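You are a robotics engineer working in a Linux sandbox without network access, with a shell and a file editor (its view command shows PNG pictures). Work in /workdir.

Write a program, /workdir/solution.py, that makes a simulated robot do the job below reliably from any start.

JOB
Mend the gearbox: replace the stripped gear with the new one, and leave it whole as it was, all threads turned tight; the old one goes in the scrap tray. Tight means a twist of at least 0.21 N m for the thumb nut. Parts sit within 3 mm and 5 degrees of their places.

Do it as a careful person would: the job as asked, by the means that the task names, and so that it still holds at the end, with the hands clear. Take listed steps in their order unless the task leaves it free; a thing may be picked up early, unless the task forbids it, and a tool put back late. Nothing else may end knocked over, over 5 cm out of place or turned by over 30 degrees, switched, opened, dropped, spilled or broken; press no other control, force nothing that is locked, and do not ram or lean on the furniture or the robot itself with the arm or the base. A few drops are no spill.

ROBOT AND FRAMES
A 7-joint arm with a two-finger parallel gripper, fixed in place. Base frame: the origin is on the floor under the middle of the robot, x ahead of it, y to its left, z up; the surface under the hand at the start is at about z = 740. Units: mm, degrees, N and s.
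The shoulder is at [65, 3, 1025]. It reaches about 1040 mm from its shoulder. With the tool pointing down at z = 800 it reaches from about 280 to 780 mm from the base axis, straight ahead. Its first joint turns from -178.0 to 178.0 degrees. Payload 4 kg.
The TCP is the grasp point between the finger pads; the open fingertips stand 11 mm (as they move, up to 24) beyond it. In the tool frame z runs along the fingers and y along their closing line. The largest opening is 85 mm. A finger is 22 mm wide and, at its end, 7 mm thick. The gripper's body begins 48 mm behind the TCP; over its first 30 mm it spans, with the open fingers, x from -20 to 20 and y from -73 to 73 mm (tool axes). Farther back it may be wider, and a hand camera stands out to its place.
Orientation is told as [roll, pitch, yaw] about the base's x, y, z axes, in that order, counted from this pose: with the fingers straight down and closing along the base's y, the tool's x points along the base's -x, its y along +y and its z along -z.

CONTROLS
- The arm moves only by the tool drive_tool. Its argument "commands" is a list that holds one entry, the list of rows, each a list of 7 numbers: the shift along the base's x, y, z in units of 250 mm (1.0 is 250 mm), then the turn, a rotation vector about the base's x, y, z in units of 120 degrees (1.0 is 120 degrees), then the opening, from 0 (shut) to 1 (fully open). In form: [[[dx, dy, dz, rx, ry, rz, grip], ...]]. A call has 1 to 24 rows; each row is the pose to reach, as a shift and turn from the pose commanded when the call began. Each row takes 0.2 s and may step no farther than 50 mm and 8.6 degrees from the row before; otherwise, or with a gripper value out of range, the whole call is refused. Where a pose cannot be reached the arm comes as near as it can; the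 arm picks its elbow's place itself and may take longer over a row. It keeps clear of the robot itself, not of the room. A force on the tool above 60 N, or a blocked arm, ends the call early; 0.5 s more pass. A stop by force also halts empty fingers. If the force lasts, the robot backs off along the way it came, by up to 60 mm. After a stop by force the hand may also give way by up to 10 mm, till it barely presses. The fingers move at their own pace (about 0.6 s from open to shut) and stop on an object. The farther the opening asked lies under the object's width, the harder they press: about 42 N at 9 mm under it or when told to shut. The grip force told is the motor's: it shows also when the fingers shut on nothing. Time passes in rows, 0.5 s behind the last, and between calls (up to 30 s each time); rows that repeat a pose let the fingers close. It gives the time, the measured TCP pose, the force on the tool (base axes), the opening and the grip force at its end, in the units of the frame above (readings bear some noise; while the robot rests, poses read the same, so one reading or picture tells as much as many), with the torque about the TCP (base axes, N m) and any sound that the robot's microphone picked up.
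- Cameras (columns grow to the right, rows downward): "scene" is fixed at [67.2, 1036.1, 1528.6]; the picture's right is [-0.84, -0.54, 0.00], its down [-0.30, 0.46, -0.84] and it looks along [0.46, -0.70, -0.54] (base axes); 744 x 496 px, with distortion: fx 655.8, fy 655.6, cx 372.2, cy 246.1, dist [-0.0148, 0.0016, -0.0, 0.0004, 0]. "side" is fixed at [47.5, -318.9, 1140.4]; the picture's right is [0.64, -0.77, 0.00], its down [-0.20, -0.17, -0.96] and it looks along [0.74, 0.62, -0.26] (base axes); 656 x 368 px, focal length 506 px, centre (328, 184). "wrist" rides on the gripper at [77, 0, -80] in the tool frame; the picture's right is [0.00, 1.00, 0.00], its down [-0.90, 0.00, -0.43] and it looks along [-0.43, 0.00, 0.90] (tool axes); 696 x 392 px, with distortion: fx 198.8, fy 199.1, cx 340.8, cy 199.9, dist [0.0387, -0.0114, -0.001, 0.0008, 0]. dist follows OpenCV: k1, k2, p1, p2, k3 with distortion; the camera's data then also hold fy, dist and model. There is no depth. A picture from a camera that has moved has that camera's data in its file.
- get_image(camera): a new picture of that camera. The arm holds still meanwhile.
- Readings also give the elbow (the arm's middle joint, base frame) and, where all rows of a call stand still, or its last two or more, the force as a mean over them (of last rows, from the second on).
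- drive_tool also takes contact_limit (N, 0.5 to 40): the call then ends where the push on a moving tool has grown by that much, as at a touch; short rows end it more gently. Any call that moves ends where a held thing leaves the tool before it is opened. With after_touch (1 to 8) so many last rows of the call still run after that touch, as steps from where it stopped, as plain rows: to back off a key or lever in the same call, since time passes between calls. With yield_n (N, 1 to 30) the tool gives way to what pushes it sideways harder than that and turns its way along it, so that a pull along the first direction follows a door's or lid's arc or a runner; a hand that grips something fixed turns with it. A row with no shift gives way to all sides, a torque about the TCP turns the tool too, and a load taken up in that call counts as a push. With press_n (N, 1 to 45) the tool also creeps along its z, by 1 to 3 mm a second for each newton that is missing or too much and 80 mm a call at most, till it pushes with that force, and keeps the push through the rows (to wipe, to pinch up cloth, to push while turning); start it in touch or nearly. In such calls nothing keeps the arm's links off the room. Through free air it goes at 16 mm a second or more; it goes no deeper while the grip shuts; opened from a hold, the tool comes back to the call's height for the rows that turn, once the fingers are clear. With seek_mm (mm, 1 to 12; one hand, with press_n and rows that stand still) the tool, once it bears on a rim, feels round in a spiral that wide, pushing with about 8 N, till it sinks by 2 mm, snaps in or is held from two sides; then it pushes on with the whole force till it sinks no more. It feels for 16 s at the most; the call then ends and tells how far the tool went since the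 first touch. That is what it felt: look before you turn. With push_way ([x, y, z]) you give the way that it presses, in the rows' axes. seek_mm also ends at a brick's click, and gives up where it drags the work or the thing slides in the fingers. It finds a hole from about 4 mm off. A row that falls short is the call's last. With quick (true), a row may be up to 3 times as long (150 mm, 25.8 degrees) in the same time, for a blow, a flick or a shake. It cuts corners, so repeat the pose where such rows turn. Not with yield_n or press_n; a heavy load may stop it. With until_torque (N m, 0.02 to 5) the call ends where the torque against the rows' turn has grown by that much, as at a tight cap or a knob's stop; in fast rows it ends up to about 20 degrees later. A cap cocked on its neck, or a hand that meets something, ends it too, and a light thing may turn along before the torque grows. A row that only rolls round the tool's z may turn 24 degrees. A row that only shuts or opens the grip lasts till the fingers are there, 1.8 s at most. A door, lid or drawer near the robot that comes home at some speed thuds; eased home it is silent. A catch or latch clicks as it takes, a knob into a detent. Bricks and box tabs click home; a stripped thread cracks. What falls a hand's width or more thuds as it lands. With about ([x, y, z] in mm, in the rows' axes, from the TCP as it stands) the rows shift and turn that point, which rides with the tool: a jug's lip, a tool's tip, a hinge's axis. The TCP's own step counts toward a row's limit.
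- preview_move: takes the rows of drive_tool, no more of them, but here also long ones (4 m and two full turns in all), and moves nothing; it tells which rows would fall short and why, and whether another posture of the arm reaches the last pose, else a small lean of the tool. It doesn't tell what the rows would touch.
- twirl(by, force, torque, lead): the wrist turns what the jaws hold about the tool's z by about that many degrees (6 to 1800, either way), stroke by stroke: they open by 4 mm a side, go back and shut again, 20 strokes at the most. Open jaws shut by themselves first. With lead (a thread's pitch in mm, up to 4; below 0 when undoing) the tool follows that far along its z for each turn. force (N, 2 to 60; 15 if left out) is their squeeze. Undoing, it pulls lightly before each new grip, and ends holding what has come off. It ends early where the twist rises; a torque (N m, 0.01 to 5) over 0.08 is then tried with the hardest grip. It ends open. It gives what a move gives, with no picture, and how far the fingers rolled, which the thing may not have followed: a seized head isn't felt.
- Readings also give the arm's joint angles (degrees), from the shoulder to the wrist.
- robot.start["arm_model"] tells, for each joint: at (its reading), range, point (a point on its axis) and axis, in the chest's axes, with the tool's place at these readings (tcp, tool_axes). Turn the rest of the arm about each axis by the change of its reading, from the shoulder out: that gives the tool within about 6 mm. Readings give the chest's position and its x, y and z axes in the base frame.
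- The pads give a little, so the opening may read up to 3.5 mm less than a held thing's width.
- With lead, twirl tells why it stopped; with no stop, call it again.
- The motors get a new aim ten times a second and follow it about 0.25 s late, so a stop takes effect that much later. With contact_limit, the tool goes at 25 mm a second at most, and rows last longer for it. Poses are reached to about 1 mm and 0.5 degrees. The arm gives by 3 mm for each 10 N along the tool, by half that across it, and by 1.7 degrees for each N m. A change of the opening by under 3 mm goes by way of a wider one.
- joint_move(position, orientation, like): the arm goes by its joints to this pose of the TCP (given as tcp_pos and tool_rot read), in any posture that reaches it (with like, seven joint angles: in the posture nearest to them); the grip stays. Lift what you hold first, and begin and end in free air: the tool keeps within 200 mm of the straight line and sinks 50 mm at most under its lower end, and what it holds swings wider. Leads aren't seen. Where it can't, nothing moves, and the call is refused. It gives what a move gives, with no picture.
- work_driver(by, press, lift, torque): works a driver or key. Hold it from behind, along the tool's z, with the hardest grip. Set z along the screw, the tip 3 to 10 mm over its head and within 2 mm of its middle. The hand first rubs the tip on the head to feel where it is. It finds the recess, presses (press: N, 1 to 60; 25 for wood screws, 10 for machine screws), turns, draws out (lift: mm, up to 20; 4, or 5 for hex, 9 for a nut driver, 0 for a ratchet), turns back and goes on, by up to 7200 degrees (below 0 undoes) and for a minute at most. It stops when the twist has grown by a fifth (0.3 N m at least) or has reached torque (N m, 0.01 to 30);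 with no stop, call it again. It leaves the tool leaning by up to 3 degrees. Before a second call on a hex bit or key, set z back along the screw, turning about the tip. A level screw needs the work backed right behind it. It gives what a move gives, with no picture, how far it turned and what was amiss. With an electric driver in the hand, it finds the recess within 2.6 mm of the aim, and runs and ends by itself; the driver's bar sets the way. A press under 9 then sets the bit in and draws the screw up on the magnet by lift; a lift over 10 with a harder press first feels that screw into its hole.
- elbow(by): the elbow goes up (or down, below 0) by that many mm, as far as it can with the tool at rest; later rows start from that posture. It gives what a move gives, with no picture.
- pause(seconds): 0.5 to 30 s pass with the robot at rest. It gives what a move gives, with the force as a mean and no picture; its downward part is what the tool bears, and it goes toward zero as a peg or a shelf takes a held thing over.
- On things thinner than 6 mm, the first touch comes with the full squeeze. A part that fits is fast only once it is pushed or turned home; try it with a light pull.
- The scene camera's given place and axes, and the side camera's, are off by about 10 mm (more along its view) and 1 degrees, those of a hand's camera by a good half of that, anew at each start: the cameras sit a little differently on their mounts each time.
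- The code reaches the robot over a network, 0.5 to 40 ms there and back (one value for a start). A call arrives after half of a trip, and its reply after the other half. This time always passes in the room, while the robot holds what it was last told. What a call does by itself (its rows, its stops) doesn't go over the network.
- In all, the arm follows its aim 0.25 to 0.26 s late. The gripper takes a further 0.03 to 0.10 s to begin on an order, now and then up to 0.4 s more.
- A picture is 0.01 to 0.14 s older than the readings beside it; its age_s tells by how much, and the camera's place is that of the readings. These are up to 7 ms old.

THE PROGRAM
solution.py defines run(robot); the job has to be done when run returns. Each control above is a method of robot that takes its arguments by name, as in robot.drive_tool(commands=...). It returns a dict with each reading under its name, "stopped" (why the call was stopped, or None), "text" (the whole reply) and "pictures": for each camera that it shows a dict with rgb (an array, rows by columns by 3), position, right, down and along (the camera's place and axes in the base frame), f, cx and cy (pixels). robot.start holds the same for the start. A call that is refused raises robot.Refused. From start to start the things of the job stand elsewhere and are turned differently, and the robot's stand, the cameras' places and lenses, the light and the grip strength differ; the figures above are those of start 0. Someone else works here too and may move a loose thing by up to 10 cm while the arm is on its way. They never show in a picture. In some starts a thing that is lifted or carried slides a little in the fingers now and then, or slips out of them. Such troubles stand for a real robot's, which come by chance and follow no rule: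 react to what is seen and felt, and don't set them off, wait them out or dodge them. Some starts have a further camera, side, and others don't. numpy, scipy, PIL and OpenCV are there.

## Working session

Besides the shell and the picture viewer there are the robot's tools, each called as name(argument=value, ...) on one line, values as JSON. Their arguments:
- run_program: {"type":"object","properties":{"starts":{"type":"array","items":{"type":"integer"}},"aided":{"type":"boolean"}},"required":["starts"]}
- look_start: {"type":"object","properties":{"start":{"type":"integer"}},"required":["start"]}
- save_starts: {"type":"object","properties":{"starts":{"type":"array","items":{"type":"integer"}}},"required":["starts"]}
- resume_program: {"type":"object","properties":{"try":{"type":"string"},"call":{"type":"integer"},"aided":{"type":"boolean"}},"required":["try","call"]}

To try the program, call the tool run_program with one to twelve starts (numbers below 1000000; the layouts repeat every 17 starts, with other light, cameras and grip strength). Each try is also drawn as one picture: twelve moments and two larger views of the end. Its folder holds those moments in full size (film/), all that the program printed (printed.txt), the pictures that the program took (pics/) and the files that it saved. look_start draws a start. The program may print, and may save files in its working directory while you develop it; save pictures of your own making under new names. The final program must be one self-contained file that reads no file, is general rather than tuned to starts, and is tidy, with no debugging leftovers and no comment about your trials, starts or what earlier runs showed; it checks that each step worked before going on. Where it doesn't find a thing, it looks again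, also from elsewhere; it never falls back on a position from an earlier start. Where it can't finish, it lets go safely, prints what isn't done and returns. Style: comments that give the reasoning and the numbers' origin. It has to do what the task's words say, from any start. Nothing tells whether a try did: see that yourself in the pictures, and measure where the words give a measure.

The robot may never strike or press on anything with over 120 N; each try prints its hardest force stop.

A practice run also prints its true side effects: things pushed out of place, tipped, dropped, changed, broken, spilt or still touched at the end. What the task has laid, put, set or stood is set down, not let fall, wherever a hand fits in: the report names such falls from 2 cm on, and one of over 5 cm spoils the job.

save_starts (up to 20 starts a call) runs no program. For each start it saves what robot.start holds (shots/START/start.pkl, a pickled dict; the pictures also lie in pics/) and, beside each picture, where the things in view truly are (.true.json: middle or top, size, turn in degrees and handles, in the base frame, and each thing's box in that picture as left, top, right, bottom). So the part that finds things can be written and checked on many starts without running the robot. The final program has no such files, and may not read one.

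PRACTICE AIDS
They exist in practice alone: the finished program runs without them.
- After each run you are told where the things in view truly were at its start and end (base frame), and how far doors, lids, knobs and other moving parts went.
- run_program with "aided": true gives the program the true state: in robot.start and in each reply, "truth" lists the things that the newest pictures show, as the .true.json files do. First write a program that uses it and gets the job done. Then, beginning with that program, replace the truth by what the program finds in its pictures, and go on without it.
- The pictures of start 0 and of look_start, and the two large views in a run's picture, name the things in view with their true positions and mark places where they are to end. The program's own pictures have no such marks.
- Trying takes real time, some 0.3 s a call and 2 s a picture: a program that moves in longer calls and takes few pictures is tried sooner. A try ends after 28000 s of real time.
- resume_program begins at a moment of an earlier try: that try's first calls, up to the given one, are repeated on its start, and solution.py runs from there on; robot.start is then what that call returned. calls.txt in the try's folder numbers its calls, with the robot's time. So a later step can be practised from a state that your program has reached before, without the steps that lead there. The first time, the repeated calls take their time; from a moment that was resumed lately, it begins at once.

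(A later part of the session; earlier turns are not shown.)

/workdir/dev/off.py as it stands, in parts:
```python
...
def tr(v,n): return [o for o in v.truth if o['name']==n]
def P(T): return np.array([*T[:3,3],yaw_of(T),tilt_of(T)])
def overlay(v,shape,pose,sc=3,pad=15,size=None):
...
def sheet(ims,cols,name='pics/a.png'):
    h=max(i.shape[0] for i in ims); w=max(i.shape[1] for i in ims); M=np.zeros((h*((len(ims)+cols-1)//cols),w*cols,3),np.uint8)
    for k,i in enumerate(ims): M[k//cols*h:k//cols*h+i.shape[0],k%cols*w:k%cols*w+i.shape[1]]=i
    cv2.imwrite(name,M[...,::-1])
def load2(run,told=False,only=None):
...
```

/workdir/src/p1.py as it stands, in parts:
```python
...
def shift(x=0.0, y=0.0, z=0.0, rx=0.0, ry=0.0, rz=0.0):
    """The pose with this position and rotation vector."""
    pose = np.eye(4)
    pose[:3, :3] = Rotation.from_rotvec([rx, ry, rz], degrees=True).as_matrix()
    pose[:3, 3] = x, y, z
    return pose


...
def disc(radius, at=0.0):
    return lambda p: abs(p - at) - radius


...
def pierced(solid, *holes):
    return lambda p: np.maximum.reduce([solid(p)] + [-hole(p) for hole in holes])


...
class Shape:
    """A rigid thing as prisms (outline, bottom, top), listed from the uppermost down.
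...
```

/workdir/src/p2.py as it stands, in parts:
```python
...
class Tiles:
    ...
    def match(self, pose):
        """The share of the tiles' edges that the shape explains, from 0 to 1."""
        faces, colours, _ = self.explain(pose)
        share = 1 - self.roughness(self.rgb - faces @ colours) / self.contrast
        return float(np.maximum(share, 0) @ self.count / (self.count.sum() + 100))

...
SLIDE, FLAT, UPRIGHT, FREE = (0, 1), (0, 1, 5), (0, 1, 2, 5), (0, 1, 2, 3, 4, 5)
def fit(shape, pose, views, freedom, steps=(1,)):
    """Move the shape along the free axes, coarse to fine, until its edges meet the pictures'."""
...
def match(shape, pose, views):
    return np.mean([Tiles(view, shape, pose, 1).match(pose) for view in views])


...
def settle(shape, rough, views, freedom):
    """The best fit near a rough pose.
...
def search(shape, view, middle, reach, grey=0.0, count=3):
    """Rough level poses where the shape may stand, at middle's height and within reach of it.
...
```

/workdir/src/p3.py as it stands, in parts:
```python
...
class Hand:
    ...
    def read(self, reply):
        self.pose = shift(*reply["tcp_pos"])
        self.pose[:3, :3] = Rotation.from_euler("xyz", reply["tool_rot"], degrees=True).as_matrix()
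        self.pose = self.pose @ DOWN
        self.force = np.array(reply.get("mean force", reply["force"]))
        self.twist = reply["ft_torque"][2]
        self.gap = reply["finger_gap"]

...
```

View /workdir/pics/a.png

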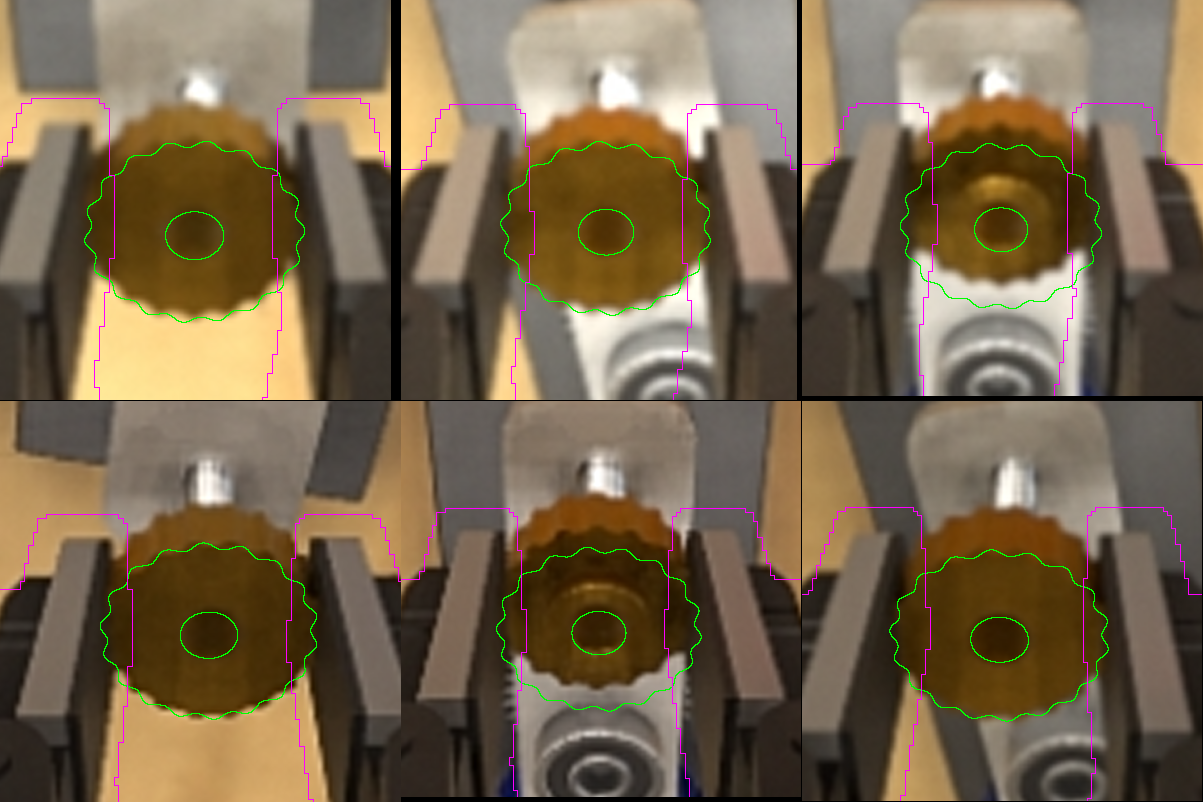

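```bash
cd /workdir; cat > dev/t13.py <<'E'
import re,glob,numpy as np
np.set_printoptions(precision=2,suppress=True,linewidth=200)
rows=[]
for f in sorted(glob.glob('runs/008_*/notes.txt')):
    prev=None
    for l in open(f):
        m=re.match(r'(\d+) (\d+) drive (\d+) (\{.*?\}) \[(.*?)\] miss \[(.*?)\] F \[(.*?)\] Tz (\S+) gap (\S+) ?(.*)',l)
        if not m: continue
        d=dict(f=f[5:16],n=int(m[1]),N=int(m[3]),lim=m[4],pos=np.array(m[5].split(),float),miss=np.array(m[6].split(),float),F=np.array(m[7].split(),float),why=m[10])
        k=re.search(r'row (\d+)',d['why']); d['k']=int(k[1]) if k else d['N']
        if prev is not None: d['prev']=prev['miss']; d['dist']=np.linalg.norm(d['pos'][:3]-prev['pos'][:3]); d['turn']=abs(d['pos'][3]-prev['pos'][3]); d['pF']=prev['F']; rows.append(d)
        prev=d
def stat(name,sel):
    if len(sel)<3: return
    a=np.array([d['prev'] for d in sel]); b=np.array([d['miss'] for d in sel])
    print(name,len(sel),'std',b.std(0),'slope xy %.2f'%((a[:,:2]*b[:,:2]).sum()/(a[:,:2]**2).sum()),'yaw %.2f'%((a[:,5]*b[:,5]).sum()/(a[:,5]**2).sum()),'diff',(a-b).std(0))
for f in sorted(set(d['f'] for d in rows)):
    R=[d for d in rows if d['f']==f and d['turn']<3 and np.linalg.norm(d['F'][:2])<1.6 and np.linalg.norm(d['pF'][:2])<1.6]
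    print(f)
    stat(' free long',[d for d in R if d['lim']=='{}' and d['dist']>30])
    stat(' free 5-30',[d for d in R if d['lim']=='{}' and 5<d['dist']<30])
    stat(' free 2rows short',[d for d in R if d['lim']=='{}' and d['N']==2 and d['dist']<5])
    stat(' guarded full',[d for d in R if 'contact' in d['lim'] and d['k']==d['N']])
    stat(' guarded early',[d for d in R if 'contact' in d['lim'] and d['k']<0.4*d['N']])
E
python3 dev/t13.py; awk '$1>=336 && $1<=364' runs/008_start1/notes.txt | grep drive | cut -c1-140
```

```text
008_start1/
 free long 102 std [0.51 0.51 0.56 0.1  0.12 0.13] slope xy 0.09 yaw 0.37 diff [0.68 0.66 0.66 0.12 0.13 0.15]
 free 5-30 20 std [0.38 0.41 0.56 0.12 0.15 0.12] slope xy 0.36 yaw 0.02 diff [0.44 0.54 0.48 0.12 0.13 0.16]
 free 2rows short 15 std [0.33 0.26 0.43 0.14 0.15 0.18] slope xy 0.05 yaw -0.18 diff [0.45 0.25 0.43 0.14 0.07 0.26]
 guarded full 41 std [0.37 0.3  0.3  0.1  0.12 0.14] slope xy 0.10 yaw 0.88 diff [0.5  0.42 0.62 0.04 0.05 0.06]
 guarded early 14 std [0.27 0.18 0.   0.1  0.12 0.17] slope xy 0.30 yaw 0.88 diff [0.29 0.26 0.46 0.07 0.1  0.04]
008_start10
 free long 100 std [0.98 0.81 1.07 0.11 0.09 0.13] slope xy 0.34 yaw 0.61 diff [1.06 0.93 1.15 0.1  0.09 0.11]
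 free 5-30 24 std [0.63 0.78 0.77 0.1  0.1  0.15] slope xy 0.57 yaw 0.57 diff [0.63 0.71 0.84 0.09 0.09 0.14]
 guarded full 35 std [0.51 0.43 0.53 0.11 0.08 0.12] slope xy 0.17 yaw 0.77 diff [0.88 0.76 0.9  0.06 0.05 0.06]
008_start14
 free long 88 std [1.45 1.38 1.18 0.12 0.11 0.14] slope xy 0.42 yaw 0.60 diff [1.49 1.52 1.49 0.11 0.11 0.12]
 free 5-30 18 std [1.04 0.9  1.28 0.11 0.15 0.18] slope xy 0.58 yaw 0.57 diff [0.97 0.75 1.12 0.13 0.17 0.16]
 free 2rows short 3 std [0.32 0.69 0.19 0.16 0.09 0.13] slope xy 0.86 yaw 0.83 diff [0.26 0.47 0.08 0.11 0.19 0.08]
 guarded full 33 std [0.59 0.55 0.72 0.11 0.11 0.14] slope xy 0.07 yaw 0.49 diff [0.98 1.23 1.3  0.09 0.09 0.15]
008_start7/
 free long 95 std [1.32 1.35 1.38 0.12 0.08 0.16] slope xy 0.17 yaw 0.47 diff [1.69 1.58 1.53 0.12 0.09 0.16]
 free 5-30 23 std [0.98 0.93 1.05 0.11 0.12 0.15] slope xy 0.61 yaw 0.50 diff [0.87 0.71 1.04 0.12 0.1  0.15]
 guarded full 33 std [0.48 0.58 0.54 0.12 0.1  0.13] slope xy 0.05 yaw 0.49 diff [1.22 0.92 1.2  0.08 0.09 0.14]
336 553 drive 2 {} [702.6   17.2  838.6  272.3   -0.39  -0.22] miss [-0.29  0.09 -0.4  -0.1  -0.4  -0.06] F [ 0.1  0.5 -0.8] Tz -0.02 gap 35
337 554 drive 18 {'contact_limit': 3} [702.6  17.7 835.7 272.3  -0.1  -0.1] miss [ 0.23  0.1  -0.    0.01 -0.07 -0.05] F [0.  0.6 0. ] Tz 0.
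338 555 drive 2 {} [702.3  18.  837.4 272.3  -0.1  -0.1] miss [ 0.52 -0.18 -0.2  -0.   -0.1  -0.06] F [ 0.2  0.  -0.8] Tz -0.04 gap 35.90 
339 556 drive 17 {'contact_limit': 3} [702.4  18.  836.  272.3  -0.1  -0.1] miss [ 0.48 -0.07  0.   -0.   -0.09 -0.05] F [-0.6  0.7  0.4] Tz
340 558 drive 2 {} [702.2   17.7  837.8  272.8   -0.09  -0.1 ] miss [-0.13  0.12 -0.3  -0.   -0.1  -0.16] F [-0.7 -0.4 -1.2] Tz -0.02 gap 35
341 559 drive 17 {'contact_limit': 3} [702.    17.7  835.8  272.8   -0.09  -0.1 ] miss [-0.11 -0.09 -0.   -0.   -0.09 -0.15] F [-0.4  0.5  0
342 560 drive 2 {} [702.3  17.3 836.6 271.9  -0.1   0.1] miss [ 0.53 -0.3   0.7   0.2  -0.1  -0.05] F [ 0.   0.  -0.9] Tz 0.02 gap 35.90 
343 561 drive 17 {'contact_limit': 3} [703.   17.1 835.8 271.9  -0.1  -0. ] miss [ 0.26  0.42  0.    0.08 -0.09 -0.05] F [ 0.7 -0.2  0.2] Tz
344 562 drive 2 {} [703.3  17.8 837.5 271.9  -0.1  -0. ] miss [-0.38  0.26 -0.2   0.1  -0.1   0.34] F [ 0.2  0.2 -1.4] Tz 0.02 gap 35.90 
345 563 drive 17 {'contact_limit': 3} [703.3  18.4 835.8 271.9  -0.1  -0. ] miss [ 0.25  0.26  0.    0.09 -0.09  0.32] F [ 0.  -0.4 -0.1] Tz
346 564 drive 2 {} [701.4  17.4 837.  272.4  -0.1  -0. ] miss [ 0.09 -0.06  0.3   0.1  -0.1   0.24] F [-0.2  0.  -0.9] Tz -0.01 gap 35.90 
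347 566 drive 17 {'contact_limit': 3} [701.7  17.5 835.9 272.4  -0.    0.1] miss [0.17 0.25 0.   0.19 0.01 0.22] F [ 0.1  0.3 -0.3] Tz 0.01 
348 567 drive 2 {} [703.4   16.4  837.4  271.9    0.21  -0.39] miss [-0.49 -0.11 -0.   -0.3   0.2  -0.05] F [ 0.8 -0.2 -1.3] Tz -0.01 gap 35
349 568 drive 17 {'contact_limit': 3} [703.5   16.6  836.1  271.9    0.11  -0.3 ] miss [-0.25  0.    0.   -0.18  0.08 -0.05] F [-0.7 -0.6  1
350 569 drive 2 {} [702.1   18.7  838.1  272.4    0.22  -0.39] miss [ 0.03 -0.08 -0.5  -0.3   0.2  -0.16] F [ 0.   0.2 -0.7] Tz 0.01 gap 35.
351 570 drive 17 {'contact_limit': 3} [702.1   18.3  835.9  272.4    0.21  -0.29] miss [-0.37 -0.09 -0.   -0.18  0.19 -0.14] F [-0.3 -0.5  0
352 571 drive 2 {} [701.8   16.   836.3  272.4    0.21  -0.29] miss [-0.31 -0.05  1.1  -0.2   0.2   0.24] F [ 0.7  0.3 -0.9] Tz 0.01 gap 35.
353 573 drive 17 {'contact_limit': 3} [702.    15.8  835.9  272.4    0.21  -0.29] miss [-0.49  0.14  0.   -0.18  0.18  0.22] F [ 0.6 -0.3  0
354 574 drive 2 {} [703.7   17.7  837.   271.9    0.21  -0.19] miss [-0.27 -0.19  0.4  -0.1   0.2  -0.05] F [ 0.   0.6 -1.4] Tz -0.03 gap 35
355 575 drive 17 {'contact_limit': 3} [704.    18.1  835.9  271.9    0.21  -0.19] miss [ 0.14  0.14  0.   -0.09  0.18 -0.05] F [0.  0.2 1.8]
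356 576 drive 2 {} [700.8   18.1  836.6  272.5    0.21  -0.19] miss [ 0.05 -0.31  0.8  -0.1   0.2  -0.26] F [-0.2 -0.5 -1.1] Tz 0.02 gap 35.
357 577 drive 17 {'contact_limit': 3} [701.    18.2  835.6  272.4    0.2   -0.09] miss [ 0.14 -0.08  0.    0.01  0.19 -0.14] F [ 1.4 -0.7  0
358 578 drive 2 {} [703.4   16.4  836.7  272.4    0.2   -0.09] miss [ 0.34  0.3   0.4  -0.    0.2   0.24] F [ 0.4  0.9 -0.7] Tz 0.02 gap 35.
359 580 drive 17 {'contact_limit': 3} [703.1   16.2  835.8  272.4    0.2   -0.09] miss [ 0.12 -0.04  0.   -0.    0.18  0.22] F [0.5 0.2 0.1]
360 580 drive 2 {} [702.5   19.1  837.3  271.9    0.2   -0.09] miss [ 0.05 -0.55 -0.    0.    0.2  -0.05] F [ 0.1  0.1 -1.3] Tz 0.01 gap 35.
361 582 drive 17 {'contact_limit': 3} [702.9   19.   835.9  272.     0.2   -0.09] miss [-0.07 -0.11 -0.    0.    0.18 -0.15] F [0.8 0.3 0.2]
362 583 drive 2 {} [700.8   16.3  837.2  272.     0.2   -0.09] miss [-0.31 -0.22  0.2  -0.    0.2   0.24] F [ 0.1  0.7 -1.4] Tz 0.01 gap 35.
363 584 drive 17 {'contact_limit': 3} [700.7   16.3  835.7  272.     0.2   -0.09] miss [-0.28 -0.3  -0.   -0.    0.18  0.22] F [ 0.9 -0.5  0
364 585 drive 2 {} [703.5  17.5 837.2 272.8   0.   -0.1] miss [ 0.43 -0.69 -0.   -0.    0.   -0.16] F [ 0.5  0.2 -1.3] Tz -0.02 gap 35.90 
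```

```bash
cd /workdir; awk '$1>=405 && $1<=423' runs/008_start7/notes.txt | cut -c1-250;  awk '$1>=556 && $1<=563' runs/008_start10/notes.txt | cut -c1-250; tail -12 runs/008_start10/printed.txt
```

```text
405 662 drive 1 {} [ 689.2 -125.   830.5  287.     0.     0. ] miss [ 0.55  0.15 -1.35  0.   -0.    0.16] F [-0.4  1.1  2.7] Tz -0.01 gap 29.00 
406 666 drive 11 {'until_torque': 0.14} [ 688.9  -126.8   828.6    51.6    -0.36    0.03] miss [ 1.17 -0.5   0.55  0.2   0.3   0.56] F [-1.2 -2.5  0.5] Tz 0.00 gap 27.60 
407 668 drive 1 {} [ 689.9  -124.9   828.6    52.     -0.36    0.03] miss [-0.95 -0.12  0.55  0.2   0.3   0.16] F [-0.51 -0.75  0.  ] Tz 0.03 gap 42.40 
408 671 drive 11 {} [ 690.1  -125.4   829.3   287.2    -0.07   -0.13] miss [-0.09  0.89 -0.15 -0.1  -0.1  -0.03] F [1.  0.1 0.2] Tz 0.00 gap 42.40 
409 672 drive 1 {} [ 689.5  -124.6   828.7   287.     -0.1    -0.03] miss [ 0.9   0.53  0.42  0.   -0.1   0.17] F [-0.2  0.5  0.3] Tz 0.00 gap 42.40 
410 673 drive 1 {} [ 689.7  -126.    829.4   286.9    -0.15    0.16] miss [-0.57  0.26 -0.32  0.2  -0.09  0.26] F [-1.45 -0.52  1.25] Tz 0.00 gap 29.20 
411 674 drive 1 {} [ 689.7  -126.    829.4   286.9    -0.25    0.13] miss [-0.57  0.26 -1.13  0.2  -0.19  0.26] F [ 1.7 -1.6  2.7] Tz -0.01 gap 29.20 
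412 677 drive 11 {'until_torque': 0.14} [ 689.8  -126.5   828.1   138.3     0.02   -0.42] miss [  0.45  -1.     0.17   0.46   0.01 -86.14] F [-2.   2.4  0.2] Tz -0.17 gap 27.70 stopped in row 8: the torque grew by the amount asked; the commanded p
413 678 drive 1 {} [ 690.8  -127.    827.8   138.8     0.03   -0.42] miss [ 1.08 -0.29  0.31  0.   -0.   -0.5 ] F [-0.39  0.31  0.27] Tz -0.04 gap 42.40 
414 679 drive 4 {} [ 691.1  -127.8   828.3   210.1     0.31   -0.74] miss [ 0.49  1.77 -0.19  0.09  0.42 -0.43] F [1.  0.1 0. ] Tz 0.00 gap 42.40 
415 680 drive 1 {} [ 689.1  -125.8   827.9   210.      0.09    0.05] miss [-0.23  0.08  0.4   0.1  -0.   -0.33] F [-0.3 -1.2  0. ] Tz -0.02 gap 42.40 
416 681 drive 1 {} [ 689.2  -126.2   828.2   210.      0.09    0.05] miss [-0.27  0.45 -0.03  0.07 -0.   -0.22] F [ 0.08  0.2  -0.27] Tz -0.04 gap 30.10 
417 683 drive 24 {'until_torque': 0.38999999999999996} [ 689.1  -126.1   828.1   203.1    -0.14   -0.17] miss [  0.01   0.44   0.07  -0.19   0.18 -39.32] F [0.1 0.1 1.1] Tz -0.05 gap 30.10 stopped in row 5: the torque grew by the amount asked; the co
417 683 ##    tight at height 0.6
418 684 drive 1 {} [ 689.1  -126.    827.9   203.1    -0.14   -0.17] miss [ 0.04 -0.09  0.2   0.   -0.    0.  ] F [ 0.03 -0.24  0.01] Tz 0.00 gap 42.70 
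419 685 drive 1 {} [ 690.1  -126.3   859.4   203.1    -0.14   -0.17] miss [ 0.84  0.58  0.12  0.    0.   -0.  ] F [-0.3 -0.4 -0.1] Tz 0.04 gap 42.70 
420 688 drive 11 {} [688.  -99.9 859.6 270.4   0.1  -0.1] miss [-0.28 -1.19 -0.09 -0.1   0.1  -0.23] F [ 0.22  0.13 -0.02] Tz 0.00 gap 85.20 
422 689 drive 4 {} [688.3 -40.6 860.5 270.4   0.   -0.1] miss [-0.98 -0.71 -0.99 -0.1   0.   -0.23] F [-0.05  0.7   0.12] Tz -0.01 gap 85.20 
423 689 plate [689.16 -39.58 751.51  90.19   0.  ] moved [ 0.03 -0.16  0.    0.01  0.  ] 0.58
423 689 ## screw the thumb nut tight
556 857 drive 1 {} [639.6   95.7  829.4  305.7    0.08   0.06] miss [ 0.13  0.07 -0.76 -0.    0.09  0.28] F [-0.4  0.  -0.3] Tz 0.00 gap 29.30 
557 860 drive 11 {'until_torque': 0.14} [640.2   95.7  828.7  168.8    0.27  -0.16] miss [ -0.32  -0.51   0.     0.31  -0.16 -97.85] F [ 1.4  0.2 -0.9] Tz -0.14 gap 27.80 stopped in row 8: the torque grew by the amount asked; the commanded p
558 861 drive 1 {} [639.2   95.9  829.   169.3    0.28  -0.15] miss [-1.02 -0.   -0.3   0.   -0.   -0.5 ] F [ 0.57  0.2  -0.16] Tz 0.00 gap 42.70 
559 862 drive 3 {} [639.    96.   829.2  229.2    0.15  -0.13] miss [-0.57 -1.1  -0.5  -0.06 -0.11 -0.71] F [0.4 0.1 1.1] Tz -0.01 gap 42.70 
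560 863 drive 1 {} [638.8   96.   828.6  228.5    0.07  -0.07] miss [-0.14 -0.91  0.06  0.    0.1  -0.01] F [0.2 0.  0. ] Tz 0.02 gap 42.70 
561 864 drive 1 {} [639.2   95.8  828.9  228.5    0.22  -0.06] miss [ 0.02 -0.18 -0.26  0.1   0.17 -0.01] F [-0.03 -0.22  0.89] Tz 0.09 gap 29.70 
562 867 drive 24 {'until_torque': 0.26} [639.2   95.9  828.6  211.    -0.05   0.09] miss [ -0.11  -0.24   0.04  -0.04  -0.13 -28.5 ] F [0.5 0.4 0.6] Tz -0.16 gap 27.60 stopped in row 10: the torque grew by the amount asked; the commanded 
562 867 ##    tight at height 0.6
563 868 drive 1 {} [639.1   95.8  828.5  211.    -0.14   0.03] miss [-0.14  0.03  0.1  -0.1   0.   -0.  ] F [-0.07  0.02  0.13] Tz 0.00 gap 43.00 
The gearbox is mended and the stripped gear lies in the scrap tray.
calls 568 clock 872.2 real 1452 cpu 55 troubles 4 pecks 3
```

```bash
cd /workdir; for s in 7 10 14; do awk '$1>=420' runs/008_start$s/notes.txt | grep -E 'candidate|FOUND|trouble|insert' | cut -c1-170; echo; done
```

```text
427 692   candidate thumb nut [609.2   77.87 750.27  46.22   3.5 ] [0.47 0.64] [-0.01 -0.59]
427 692 FOUND thumb nut [609.14  79.13 751.51  46.02   0.  ] ERR [0.14 1.13 0.51] yaw 7.0 true tilt 0
433 700 FOUND thumb nut [688.28  46.8  830.41  30.52   0.14] ERR [0.27 0.81 0.41] yaw 6.5 true tilt 0
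433 700 FOUND thumb nut [686.83  40.58 823.59  31.17   4.29] ERR [-0.9  -4.97 -6.43] yaw 7.2 true tilt 0
435 704 insert thumb nut short -0.8 0
439 707 ##   trouble: the thumb nut is not between the fingers
445 712   candidate thumb nut [688.2   48.76 822.66  55.18   6.92] [0.24 0.13] [-0.01  0.03]
445 712   candidate thumb nut [685.01  50.07 806.26 103.3   12.06] [0.19 0.14] [-0.01 -0.  ]
445 712   candidate thumb nut [674.82  83.43 750.45  10.66   4.19] [0.71 0.32] [ 0.19 -1.02]
449 716   candidate thumb nut [675.5   82.49 747.96  10.87   3.63] [0.52 0.56] [-0.01 -0.64]
449 716 FOUND thumb nut [675.29  84.23 751.51  10.5    0.  ] ERR [0.29 1.23 0.51] yaw -6.5 true tilt 180
455 724 FOUND thumb nut [690.91  46.49 829.61  10.     0.1 ] ERR [-0.09  1.51 -0.39] yaw -7.0 true tilt 180
455 724 FOUND thumb nut [690.81  39.64 818.82  10.06   5.07] ERR [ -0.17  -4.75 -11.21] yaw -6.9 true tilt 180
457 727 insert thumb nut short -1.5 0
461 730 ##   trouble: the thumb nut is not between the fingers
467 736   candidate thumb nut [688.77  47.75 820.33  30.61   6.81] [0.23 0.17] [-0.01 -0.03]
467 736   candidate thumb nut [685.27  49.17 798.59  91.43   5.63] [0.12 0.23] [ 0.01 -0.04]
467 736   candidate thumb nut [692.02  87.44 754.17  15.07   3.96] [0.73 0.38] [ 0.26 -1.06]
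471 739   candidate thumb nut [691.97  85.98 752.12  14.85   4.08] [0.63 0.68] [-0.01 -0.62]
471 739 FOUND thumb nut [692.12  86.99 751.51  15.14   0.  ] ERR [ 0.12 -0.01  0.51] yaw 7.1 true tilt 0
477 748 FOUND thumb nut [689.75  45.55 828.61   9.94   0.22] ERR [-0.27  0.56 -0.39] yaw 6.9 true tilt 0
477 748 FOUND thumb nut [688.65  38.95 820.89  11.1    3.74] ERR [-1.47 -5.62 -8.12] yaw 8.1 true tilt 0
479 751 insert thumb nut short -1.9 0
483 755 ##   trouble: the thumb nut is not between the fingers
489 760   candidate thumb nut [689.49  50.74 822.87  31.1    2.27] [0.2  0.16] [-0.01  0.02]
489 760   candidate thumb nut [686.24  48.01 805.08 102.45   6.36] [0.13 0.15] [-0.01 -0.  ]
489 760   candidate thumb nut [654.6   79.76 750.48  -0.78   7.75] [0.67 0.5 ] [ 0.22 -1.05]
493 764   candidate thumb nut [656.61  78.49 751.59  -0.91   4.3 ] [0.52 0.57] [-0.01 -0.63]
493 764 FOUND thumb nut [656.13  79.62 751.51  -0.87   0.  ] ERR [0.13 0.62 0.51] yaw 7.1 true tilt 0
499 771 FOUND thumb nut [689.19  46.78 830.31  -9.87   0.22] ERR [ 0.17 -0.21  0.31] yaw 6.1 true tilt 2
499 771 FOUND thumb nut [689.12  46.8  830.31  -9.83   0.22] ERR [ 0.1  -0.19  0.31] yaw 6.2 true tilt 2
501 775 insert thumb nut short -1.6 0

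445 696   candidate thumb nut [559.24  99.27 752.73 105.66   4.15] [0.52 0.66] [ 0.23 -1.06]
445 696 FOUND thumb nut [559.49 100.16 751.87 105.73   0.  ] ERR [0.49 0.16 0.87] yaw 6.7 true tilt 0
451 706 FOUND thumb nut [640.56  95.42 831.07  70.13   0.14] ERR [-0.43  0.43  0.07] yaw 7.1 true tilt 0
451 706 FOUND thumb nut [640.61  90.34 826.35  69.52   5.83] ERR [-0.31 -3.95 -4.69] yaw 6.5 true tilt 0
453 709 insert thumb nut short 1.6 0
457 712 ##   trouble: the thumb nut is not between the fingers
463 717   candidate thumb nut [638.22  97.97 817.13  88.7    7.36] [0.16 0.16] [ 0.02 -0.05]
463 717   candidate thumb nut [635.84  98.51 793.17  95.34   4.21] [0.08 0.08] [ 0.03 -0.06]
463 717   candidate thumb nut [625.82 138.54 749.61  12.78   6.72] [0.63 0.35] [ 0.26 -1.08]
467 721   candidate thumb nut [626.02 136.55 748.72  12.84   4.36] [0.44 0.44] [ 0.21 -0.97]
467 721 FOUND thumb nut [626.25 138.3  751.87  13.1    0.  ] ERR [0.25 1.3  0.87] yaw -6.9 true tilt 180
473 728 FOUND thumb nut [638.71  95.66 830.07  10.     0.14] ERR [-0.28  1.65  0.07] yaw -7.0 true tilt 180
473 728 FOUND thumb nut [638.78  88.26 819.67  10.53   6.86] ERR [ -0.25  -4.91 -10.38] yaw -6.5 true tilt 180
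475 732 insert thumb nut short -1.1 0
479 735 ##   trouble: the thumb nut is not between the fingers
485 740   candidate thumb nut [639.4   99.84 820.31  18.98   1.15] [0.17 0.1 ] [ 0.02 -0.05]
485 740   candidate thumb nut [636.29  97.9  806.28 103.25   7.19] [0.13 0.09] [ 0.02 -0.05]
485 740   candidate thumb nut [638.87 137.81 752.74   9.1    3.84] [0.71 0.35] [ 0.29 -1.11]
489 744   candidate thumb nut [639.3  136.88 752.75   9.48   3.31] [0.51 0.61] [ 0.21 -1.  ]
489 744 FOUND thumb nut [639.25 137.51 751.87   9.56   0.  ] ERR [0.25 0.51 0.87] yaw 7.6 true tilt 0
495 751 FOUND thumb nut [640.25  95.45 830.07  10.06   0.22] ERR [0.22 0.43 0.07] yaw 8.1 true tilt 1
495 751 FOUND thumb nut [640.45  94.91 830.07   8.67   0.22] ERR [ 0.43 -0.1   0.07] yaw 6.7 true tilt 1
497 755 insert thumb nut short -1.7 0

441 744   candidate thumb nut [659.96 228.37 752.37  95.65   2.36] [0.51 0.63] [ 0.25 -1.07]
441 744 FOUND thumb nut [660.48 228.74 752.14  95.98   0.  ] ERR [0.48 0.74 1.14] yaw 6.0 true tilt 0
447 752 FOUND thumb nut [738.46 197.43 829.44  70.38   0.14] ERR [0.47 0.42 0.44] yaw 6.4 true tilt 1
447 752 FOUND thumb nut [736.99 190.   823.2   70.61   6.79] ERR [-1.04 -6.17 -5.85] yaw 6.6 true tilt 1
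449 756 insert thumb nut short -0.4 0
453 760 ##   trouble: the thumb nut is not between the fingers
459 765   candidate thumb nut [740.51 197.86 806.05  70.     4.19] [0.12 0.11] [ 0.02 -0.04]
459 765   candidate thumb nut [743.82 196.49 792.9  101.4    9.47] [0.15 0.14] [ 0.02 -0.04]
459 765   candidate thumb nut [787.1  228.54 751.54   0.15   4.59] [0.61 0.6 ] [ 0.26 -1.09]
463 771   candidate thumb nut [787.16 228.39 752.05   0.47   4.02] [0.79 0.62] [ 0.24 -1.06]
463 771 FOUND thumb nut [786.18 228.44 752.14   0.53   0.  ] ERR [ 0.18 -0.56  1.14] yaw 6.5 true tilt 0
469 780 FOUND thumb nut [738.75 195.48 829.34  50.19   0.31] ERR [-0.21 -0.51  0.34] yaw 7.2 true tilt 1
469 780 FOUND thumb nut [738.49 195.61 829.34  49.81   0.31] ERR [-0.47 -0.38  0.34] yaw 6.8 true tilt 1
471 783 insert thumb nut short -0.8 0
```

```bash
cd /workdir; cat > dev/t14.py <<'E'
exec(open('dev/off.py').read())
import re
from scipy.optimize import minimize
cases=[]
for s,ns in ((7,(427,449,471)),(10,(445,467,489)),(14,(441,463))):
    cam,vs,keep=load2(f'008_start{s}',only=[k for n in ns for k in (n-2,n)])
    for l in open(f'runs/008_start{s}/notes.txt'):
        m=re.match(r'(\d+) \d+ FOUND thumb nut \[(.*?)\].*tilt (\d+)',l)
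        if m and int(m[1]) in ns:
            p=np.array(m[2].split(),float); n=int(m[1]); cases.append([[vs[n-2],vs[n]],shift(p[0],p[1],751.5,rz=p[3]),int(m[3])>90])
def mk(R,A,hub,hr,bore,H,flip):
    w=lambda p: np.maximum(abs(p)-R-A*np.cos(18*np.angle(p)),bore-abs(p)); h=pierced(disc(hr),disc(bore))
    return Shape([(h,H-hub,H),(w,0,H-hub)] if flip else [(w,hub,H),(h,0,hub)],(15,15),20)
def ev(par,show=False):
    out=[]
    for c in cases:
        S=mk(*par,c[2]); p=fit(S,c[1],c[0],FLAT,(1,)); out.append(match(S,p,c[0]))
        if show:
            c[1]=p; q=fit(S,p,c[0],FREE,(1,1)); o=min(tr(c[0][1],'thumb nut'),key=lambda o:np.linalg.norm(o['centre'][:2]-p[:2,3]))
            S2=mk(*par,not c[2]); print(c[2],'%.2f'%out[-1],'other %.2f'%match(S2,settle(S2,p,c[0],FLAT),c[0]),p[:2,3]-o['centre'][:2],'free',P(q)-P(p))
    return np.mean(out)
par=np.array([14.3,.5,5,8,3.9,14]); ev(par,True)
for it in range(2):
    for k,d in enumerate((.15,.1,.5,.4,.3,.4)):
        c=[(ev(par+np.eye(6)[k]*d*j),j) for j in (-2,-1,0,1,2)]; par=par+np.eye(6)[k]*d*max(c)[1]; print(k,np.round([x[0] for x in c],3).tolist(),par)
    ev(par,True)
sheet([overlay(v,mk(*par,c[2]),c[1],size=300) for c in cases[:6] for v in c[0]],4)
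E
time python3 dev/t14.py
```

```text
False 0.52 other 0.41 [0.13 1.14] free [ 0.13 -0.96 -2.12  0.32  1.56]
True 0.54 other 0.51 [0.38 0.47] free [-0.19 -0.19  1.58 -0.13  1.55]
False 0.64 other 0.44 [ 0.09 -0.08] free [-0.08 -0.8   0.6  -0.21  3.43]
False 0.57 other 0.28 [0.46 0.07] free [0.1  0.42 1.18 0.04 0.6 ]
True 0.50 other 0.43 [0.34 0.37] free [-0.16  0.44  2.3  -0.28  0.99]
False 0.57 other 0.30 [0.25 0.41] free [ 0.11 -0.56  0.96  0.06  3.22]
False 0.58 other 0.34 [0.45 0.55] free [-0.31  0.3   0.56 -0.17  1.37]
False 0.69 other 0.48 [ 0.29 -0.54] free [ 0.66 -0.22  0.94 -0.03  3.19]
0 [0.511, 0.547, 0.572, 0.594, 0.606] [14.6  0.5  5.   8.   3.9 14. ]
1 [0.612, 0.614, 0.606, 0.593, 0.575] [14.6  0.4  5.   8.   3.9 14. ]
2 [0.617, 0.616, 0.614, 0.607, 0.607] [14.6  0.4  4.   8.   3.9 14. ]
3 [0.617, 0.619, 0.617, 0.613, 0.609] [14.6  0.4  4.   7.6  3.9 14. ]
4 [0.593, 0.609, 0.619, 0.615, 0.607] [14.6  0.4  4.   7.6  3.9 14. ]
5 [0.613, 0.614, 0.619, 0.616, 0.602] [14.6  0.4  4.   7.6  3.9 14. ]
False 0.57 other 0.55 [0.05 1.  ] free [ 0.05 -0.56 -2.14  0.38  0.27]
True 0.62 other 0.51 [0.33 0.52] free [-0.14 -0.55 -0.37 -0.14  2.16]
False 0.70 other 0.51 [ 0.06 -0.17] free [ 0.04 -0.14  0.08  0.02  0.62]
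False 0.59 other 0.39 [ 0.41 -0.1 ] free [0.4  1.18 0.88 0.12 3.87]
True 0.53 other 0.43 [0.33 0.46] free [-0.41  0.47  1.32 -0.44  1.84]
False 0.60 other 0.38 [0.25 0.28] free [0.1  0.83 0.95 0.39 2.19]
False 0.61 other 0.41 [0.34 0.43] free [-0.43  0.98  0.43 -0.12  3.98]
False 0.73 other 0.58 [ 0.28 -0.51] free [ 0.5  -0.7  -0.48 -0.18  3.52]
0 [0.587, 0.608, 0.617, 0.612, 0.598] [14.6  0.4  4.   7.6  3.9 14. ]
1 [0.602, 0.616, 0.617, 0.612, 0.598] [14.6  0.4  4.   7.6  3.9 14. ]
2 [0.611, 0.611, 0.617, 0.616, 0.614] [14.6  0.4  4.   7.6  3.9 14. ]
3 [0.612, 0.616, 0.617, 0.616, 0.612] [14.6  0.4  4.   7.6  3.9 14. ]
4 [0.594, 0.609, 0.617, 0.615, 0.604] [14.6  0.4  4.   7.6  3.9 14. ]
5 [0.613, 0.614, 0.617, 0.611, 0.602] [14.6  0.4  4.   7.6  3.9 14. ]
False 0.57 other 0.55 [0.05 1.01] free [ 0.05 -0.56 -2.13  0.52  0.27]
True 0.62 other 0.51 [0.33 0.52] free [-0.14 -0.55 -0.37 -0.14  2.16]
False 0.70 other 0.51 [ 0.06 -0.17] free [ 0.04 -0.14  0.08  0.02  0.62]
False 0.59 other 0.39 [ 0.4  -0.08] free [0.41 1.16 0.88 0.19 3.87]
True 0.53 other 0.43 [0.33 0.46] free [-0.4   0.47  1.32 -0.43  1.84]
False 0.59 other 0.38 [0.24 0.29] free [0.12 0.83 0.95 0.32 2.18]
False 0.61 other 0.41 [0.34 0.43] free [-0.43  0.97  0.43 -0.09  3.98]
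False 0.73 other 0.58 [ 0.28 -0.51] free [ 0.5  -0.7  -0.48 -0.18  3.52]
real	0m11.578s
user	0m11.405s
sys	0m0.204s
```

View /workdir/pics/a.png

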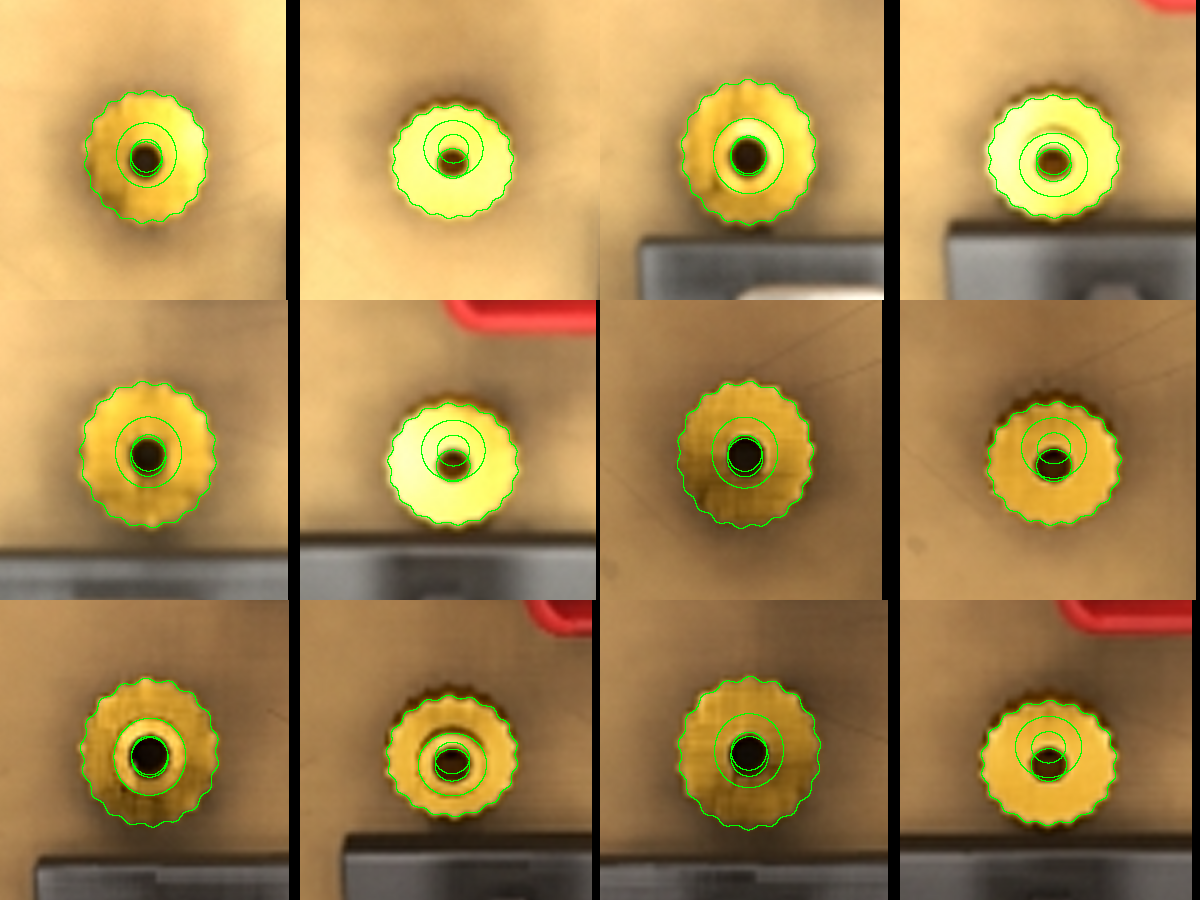

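```bash
cd /workdir; cat > dev/t15.py <<'E'
exec(open('dev/off.py').read())
import re
cases=[]
for s,ns,hs in ((7,(427,449,471,493),(350,433,455,477)),(10,(445,467,489),(368,451,473)),(14,(441,463),(364,447,469))):
    cam,vs,keep=load2(f'008_start{s}',only=[k for n in ns for k in (n-2,n)]+list(hs)); seen=set()
    for l in open(f'runs/008_start{s}/notes.txt'):
        m=re.match(r'(\d+) \d+ FOUND thumb nut \[(.*?)\].*tilt (\d+)',l)
        if not m or int(m[1]) in seen: continue
        p=np.array(m[2].split(),float); n=int(m[1]); seen.add(n)
        if n in ns: cases.append([[vs[n-2],vs[n]],shift(p[0],p[1],p[2],rz=p[3]),int(m[3])>90])
        if n in hs: cases.append([[vs[n]],shift(p[0],p[1],p[2],rz=p[3]),int(m[3])>90])
def mk(R,A,hub,hr,bore,H,flip):
    w=lambda p: np.maximum(abs(p)-R-A*np.cos(18*np.angle(p)),bore-abs(p)); h=pierced(disc(hr),disc(bore))
    return Shape([(h,H-hub,H),(w,0,H-hub)] if flip else [(w,hub,H)],(15,15),20)
def ev(par,show=False):
    out=[]
    for c in cases:
        S=mk(*par,c[2]); p=fit(S,c[1],c[0],FLAT,(1,)); out.append(match(S,p,c[0]))
        if show:
            c[1]=p; q=fit(S,p,c[0],UPRIGHT,(1,1)); o=min(tr(c[0][-1],'thumb nut'),key=lambda o:np.linalg.norm(o['centre'][:2]-p[:2,3]))
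            S2=mk(*par,not c[2]); p2=settle(S2,p,c[0],FLAT); print(int(c[2]),np.array([match(S,p,[v]) for v in c[0]]),'other',np.array([match(S2,p2,[v]) for v in c[0]]),p[:2,3]-o['centre'][:2],'free',(P(q)-P(p))[:3])
    return np.mean(out)
par=np.array([14.6,.4,5,7.6,3.9,14])
for it in range(2):
    for k,d in enumerate((.1,.1,.7,.4,.15,.4)):
        c=[(ev(par+np.eye(6)[k]*d*j),j) for j in (-2,-1,0,1,2)]; par=par+np.eye(6)[k]*d*max(c)[1]; print(k,np.round([x[0] for x in c],3).tolist(),par)
ev(par,True)
E
time python3 dev/t15.py
```

```text
0 [0.547, 0.552, 0.551, 0.541, 0.52] [14.5  0.4  5.   7.6  3.9 14. ]
1 [0.529, 0.549, 0.552, 0.549, 0.538] [14.5  0.4  5.   7.6  3.9 14. ]
2 [0.543, 0.555, 0.552, 0.527, 0.503] [14.5  0.4  4.3  7.6  3.9 14. ]
3 [0.552, 0.553, 0.555, 0.557, 0.556] [14.5  0.4  4.3  8.   3.9 14. ]
4 [0.556, 0.555, 0.557, 0.556, 0.55] [14.5  0.4  4.3  8.   3.9 14. ]
5 [0.549, 0.561, 0.557, 0.544, 0.516] [14.5  0.4  4.3  8.   3.9 13.6]
0 [0.543, 0.556, 0.561, 0.561, 0.547] [14.5  0.4  4.3  8.   3.9 13.6]
1 [0.536, 0.557, 0.561, 0.558, 0.545] [14.5  0.4  4.3  8.   3.9 13.6]
2 [0.536, 0.561, 0.561, 0.546, 0.511] [14.5  0.4  4.3  8.   3.9 13.6]
3 [0.558, 0.56, 0.561, 0.56, 0.557] [14.5  0.4  4.3  8.   3.9 13.6]
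4 [0.567, 0.564, 0.561, 0.558, 0.553] [14.5  0.4  4.3  8.   3.6 13.6]
5 [0.521, 0.554, 0.567, 0.556, 0.54] [14.5  0.4  4.3  8.   3.6 13.6]
0 [0.56] other [0.38] [-0.07  0.72] free [-0.02 -0.64 -0.79]
0 [0.44 0.7 ] other [0.48 0.47] [0.12 1.03] free [ 0.   -0.17 -0.56]
0 [0.5] other [0.45] [0.01 0.36] free [-0.02 -0.73 -1.27]
1 [0.55 0.6 ] other [0.5  0.52] [0.36 0.48] free [-0.03  0.24  1.5 ]
1 [0.66] other [0.32] [-0.15  0.32] free [ 0.04 -0.53 -0.78]
0 [0.62 0.72] other [0.46 0.51] [ 0.03 -0.12] free [0.02 0.39 1.68]
0 [0.6] other [0.42] [-0.38  0.43] free [-0.13 -1.02 -1.39]
0 [0.52 0.6 ] other [0.35 0.39] [0.13 0.54] free [-0.02  0.29  1.3 ]
0 [0.54] other [0.22] [0.48 0.06] free [-0.01  0.04  0.07]
0 [0.5  0.65] other [0.37 0.3 ] [0.45 0.05] free [-0.03  0.37  1.41]
0 [0.46] other [0.26] [-0.31  0.44] free [-0.01  0.1   0.14]
1 [0.4  0.59] other [0.37 0.5 ] [0.33 0.34] free [-0.02  0.54  1.85]
1 [0.47] other [0.36] [-0.23  0.28] free [ 0.01  0.04 -0.08]
0 [0.49 0.69] other [0.24 0.44] [0.24 0.4 ] free [-0.02  0.42  1.55]
0 [0.63] other [0.3] [-0.4  -0.47] free [ 0.   -0.04  0.  ]
0 [0.49 0.7 ] other [0.36 0.46] [0.47 0.6 ] free [-0.01  0.18  0.65]
0 [0.52] other [0.23] [0.11 0.21] free [0.07 0.09 0.13]
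0 [0.8  0.62] other [0.58 0.5 ] [ 0.18 -0.55] free [ 0.02  0.   -0.37]
0 [0.52] other [0.28] [-0.44 -0.46] free [-0.02 -0.46 -0.79]
real	0m14.308s
user	0m14.252s
sys	0m0.111s
```

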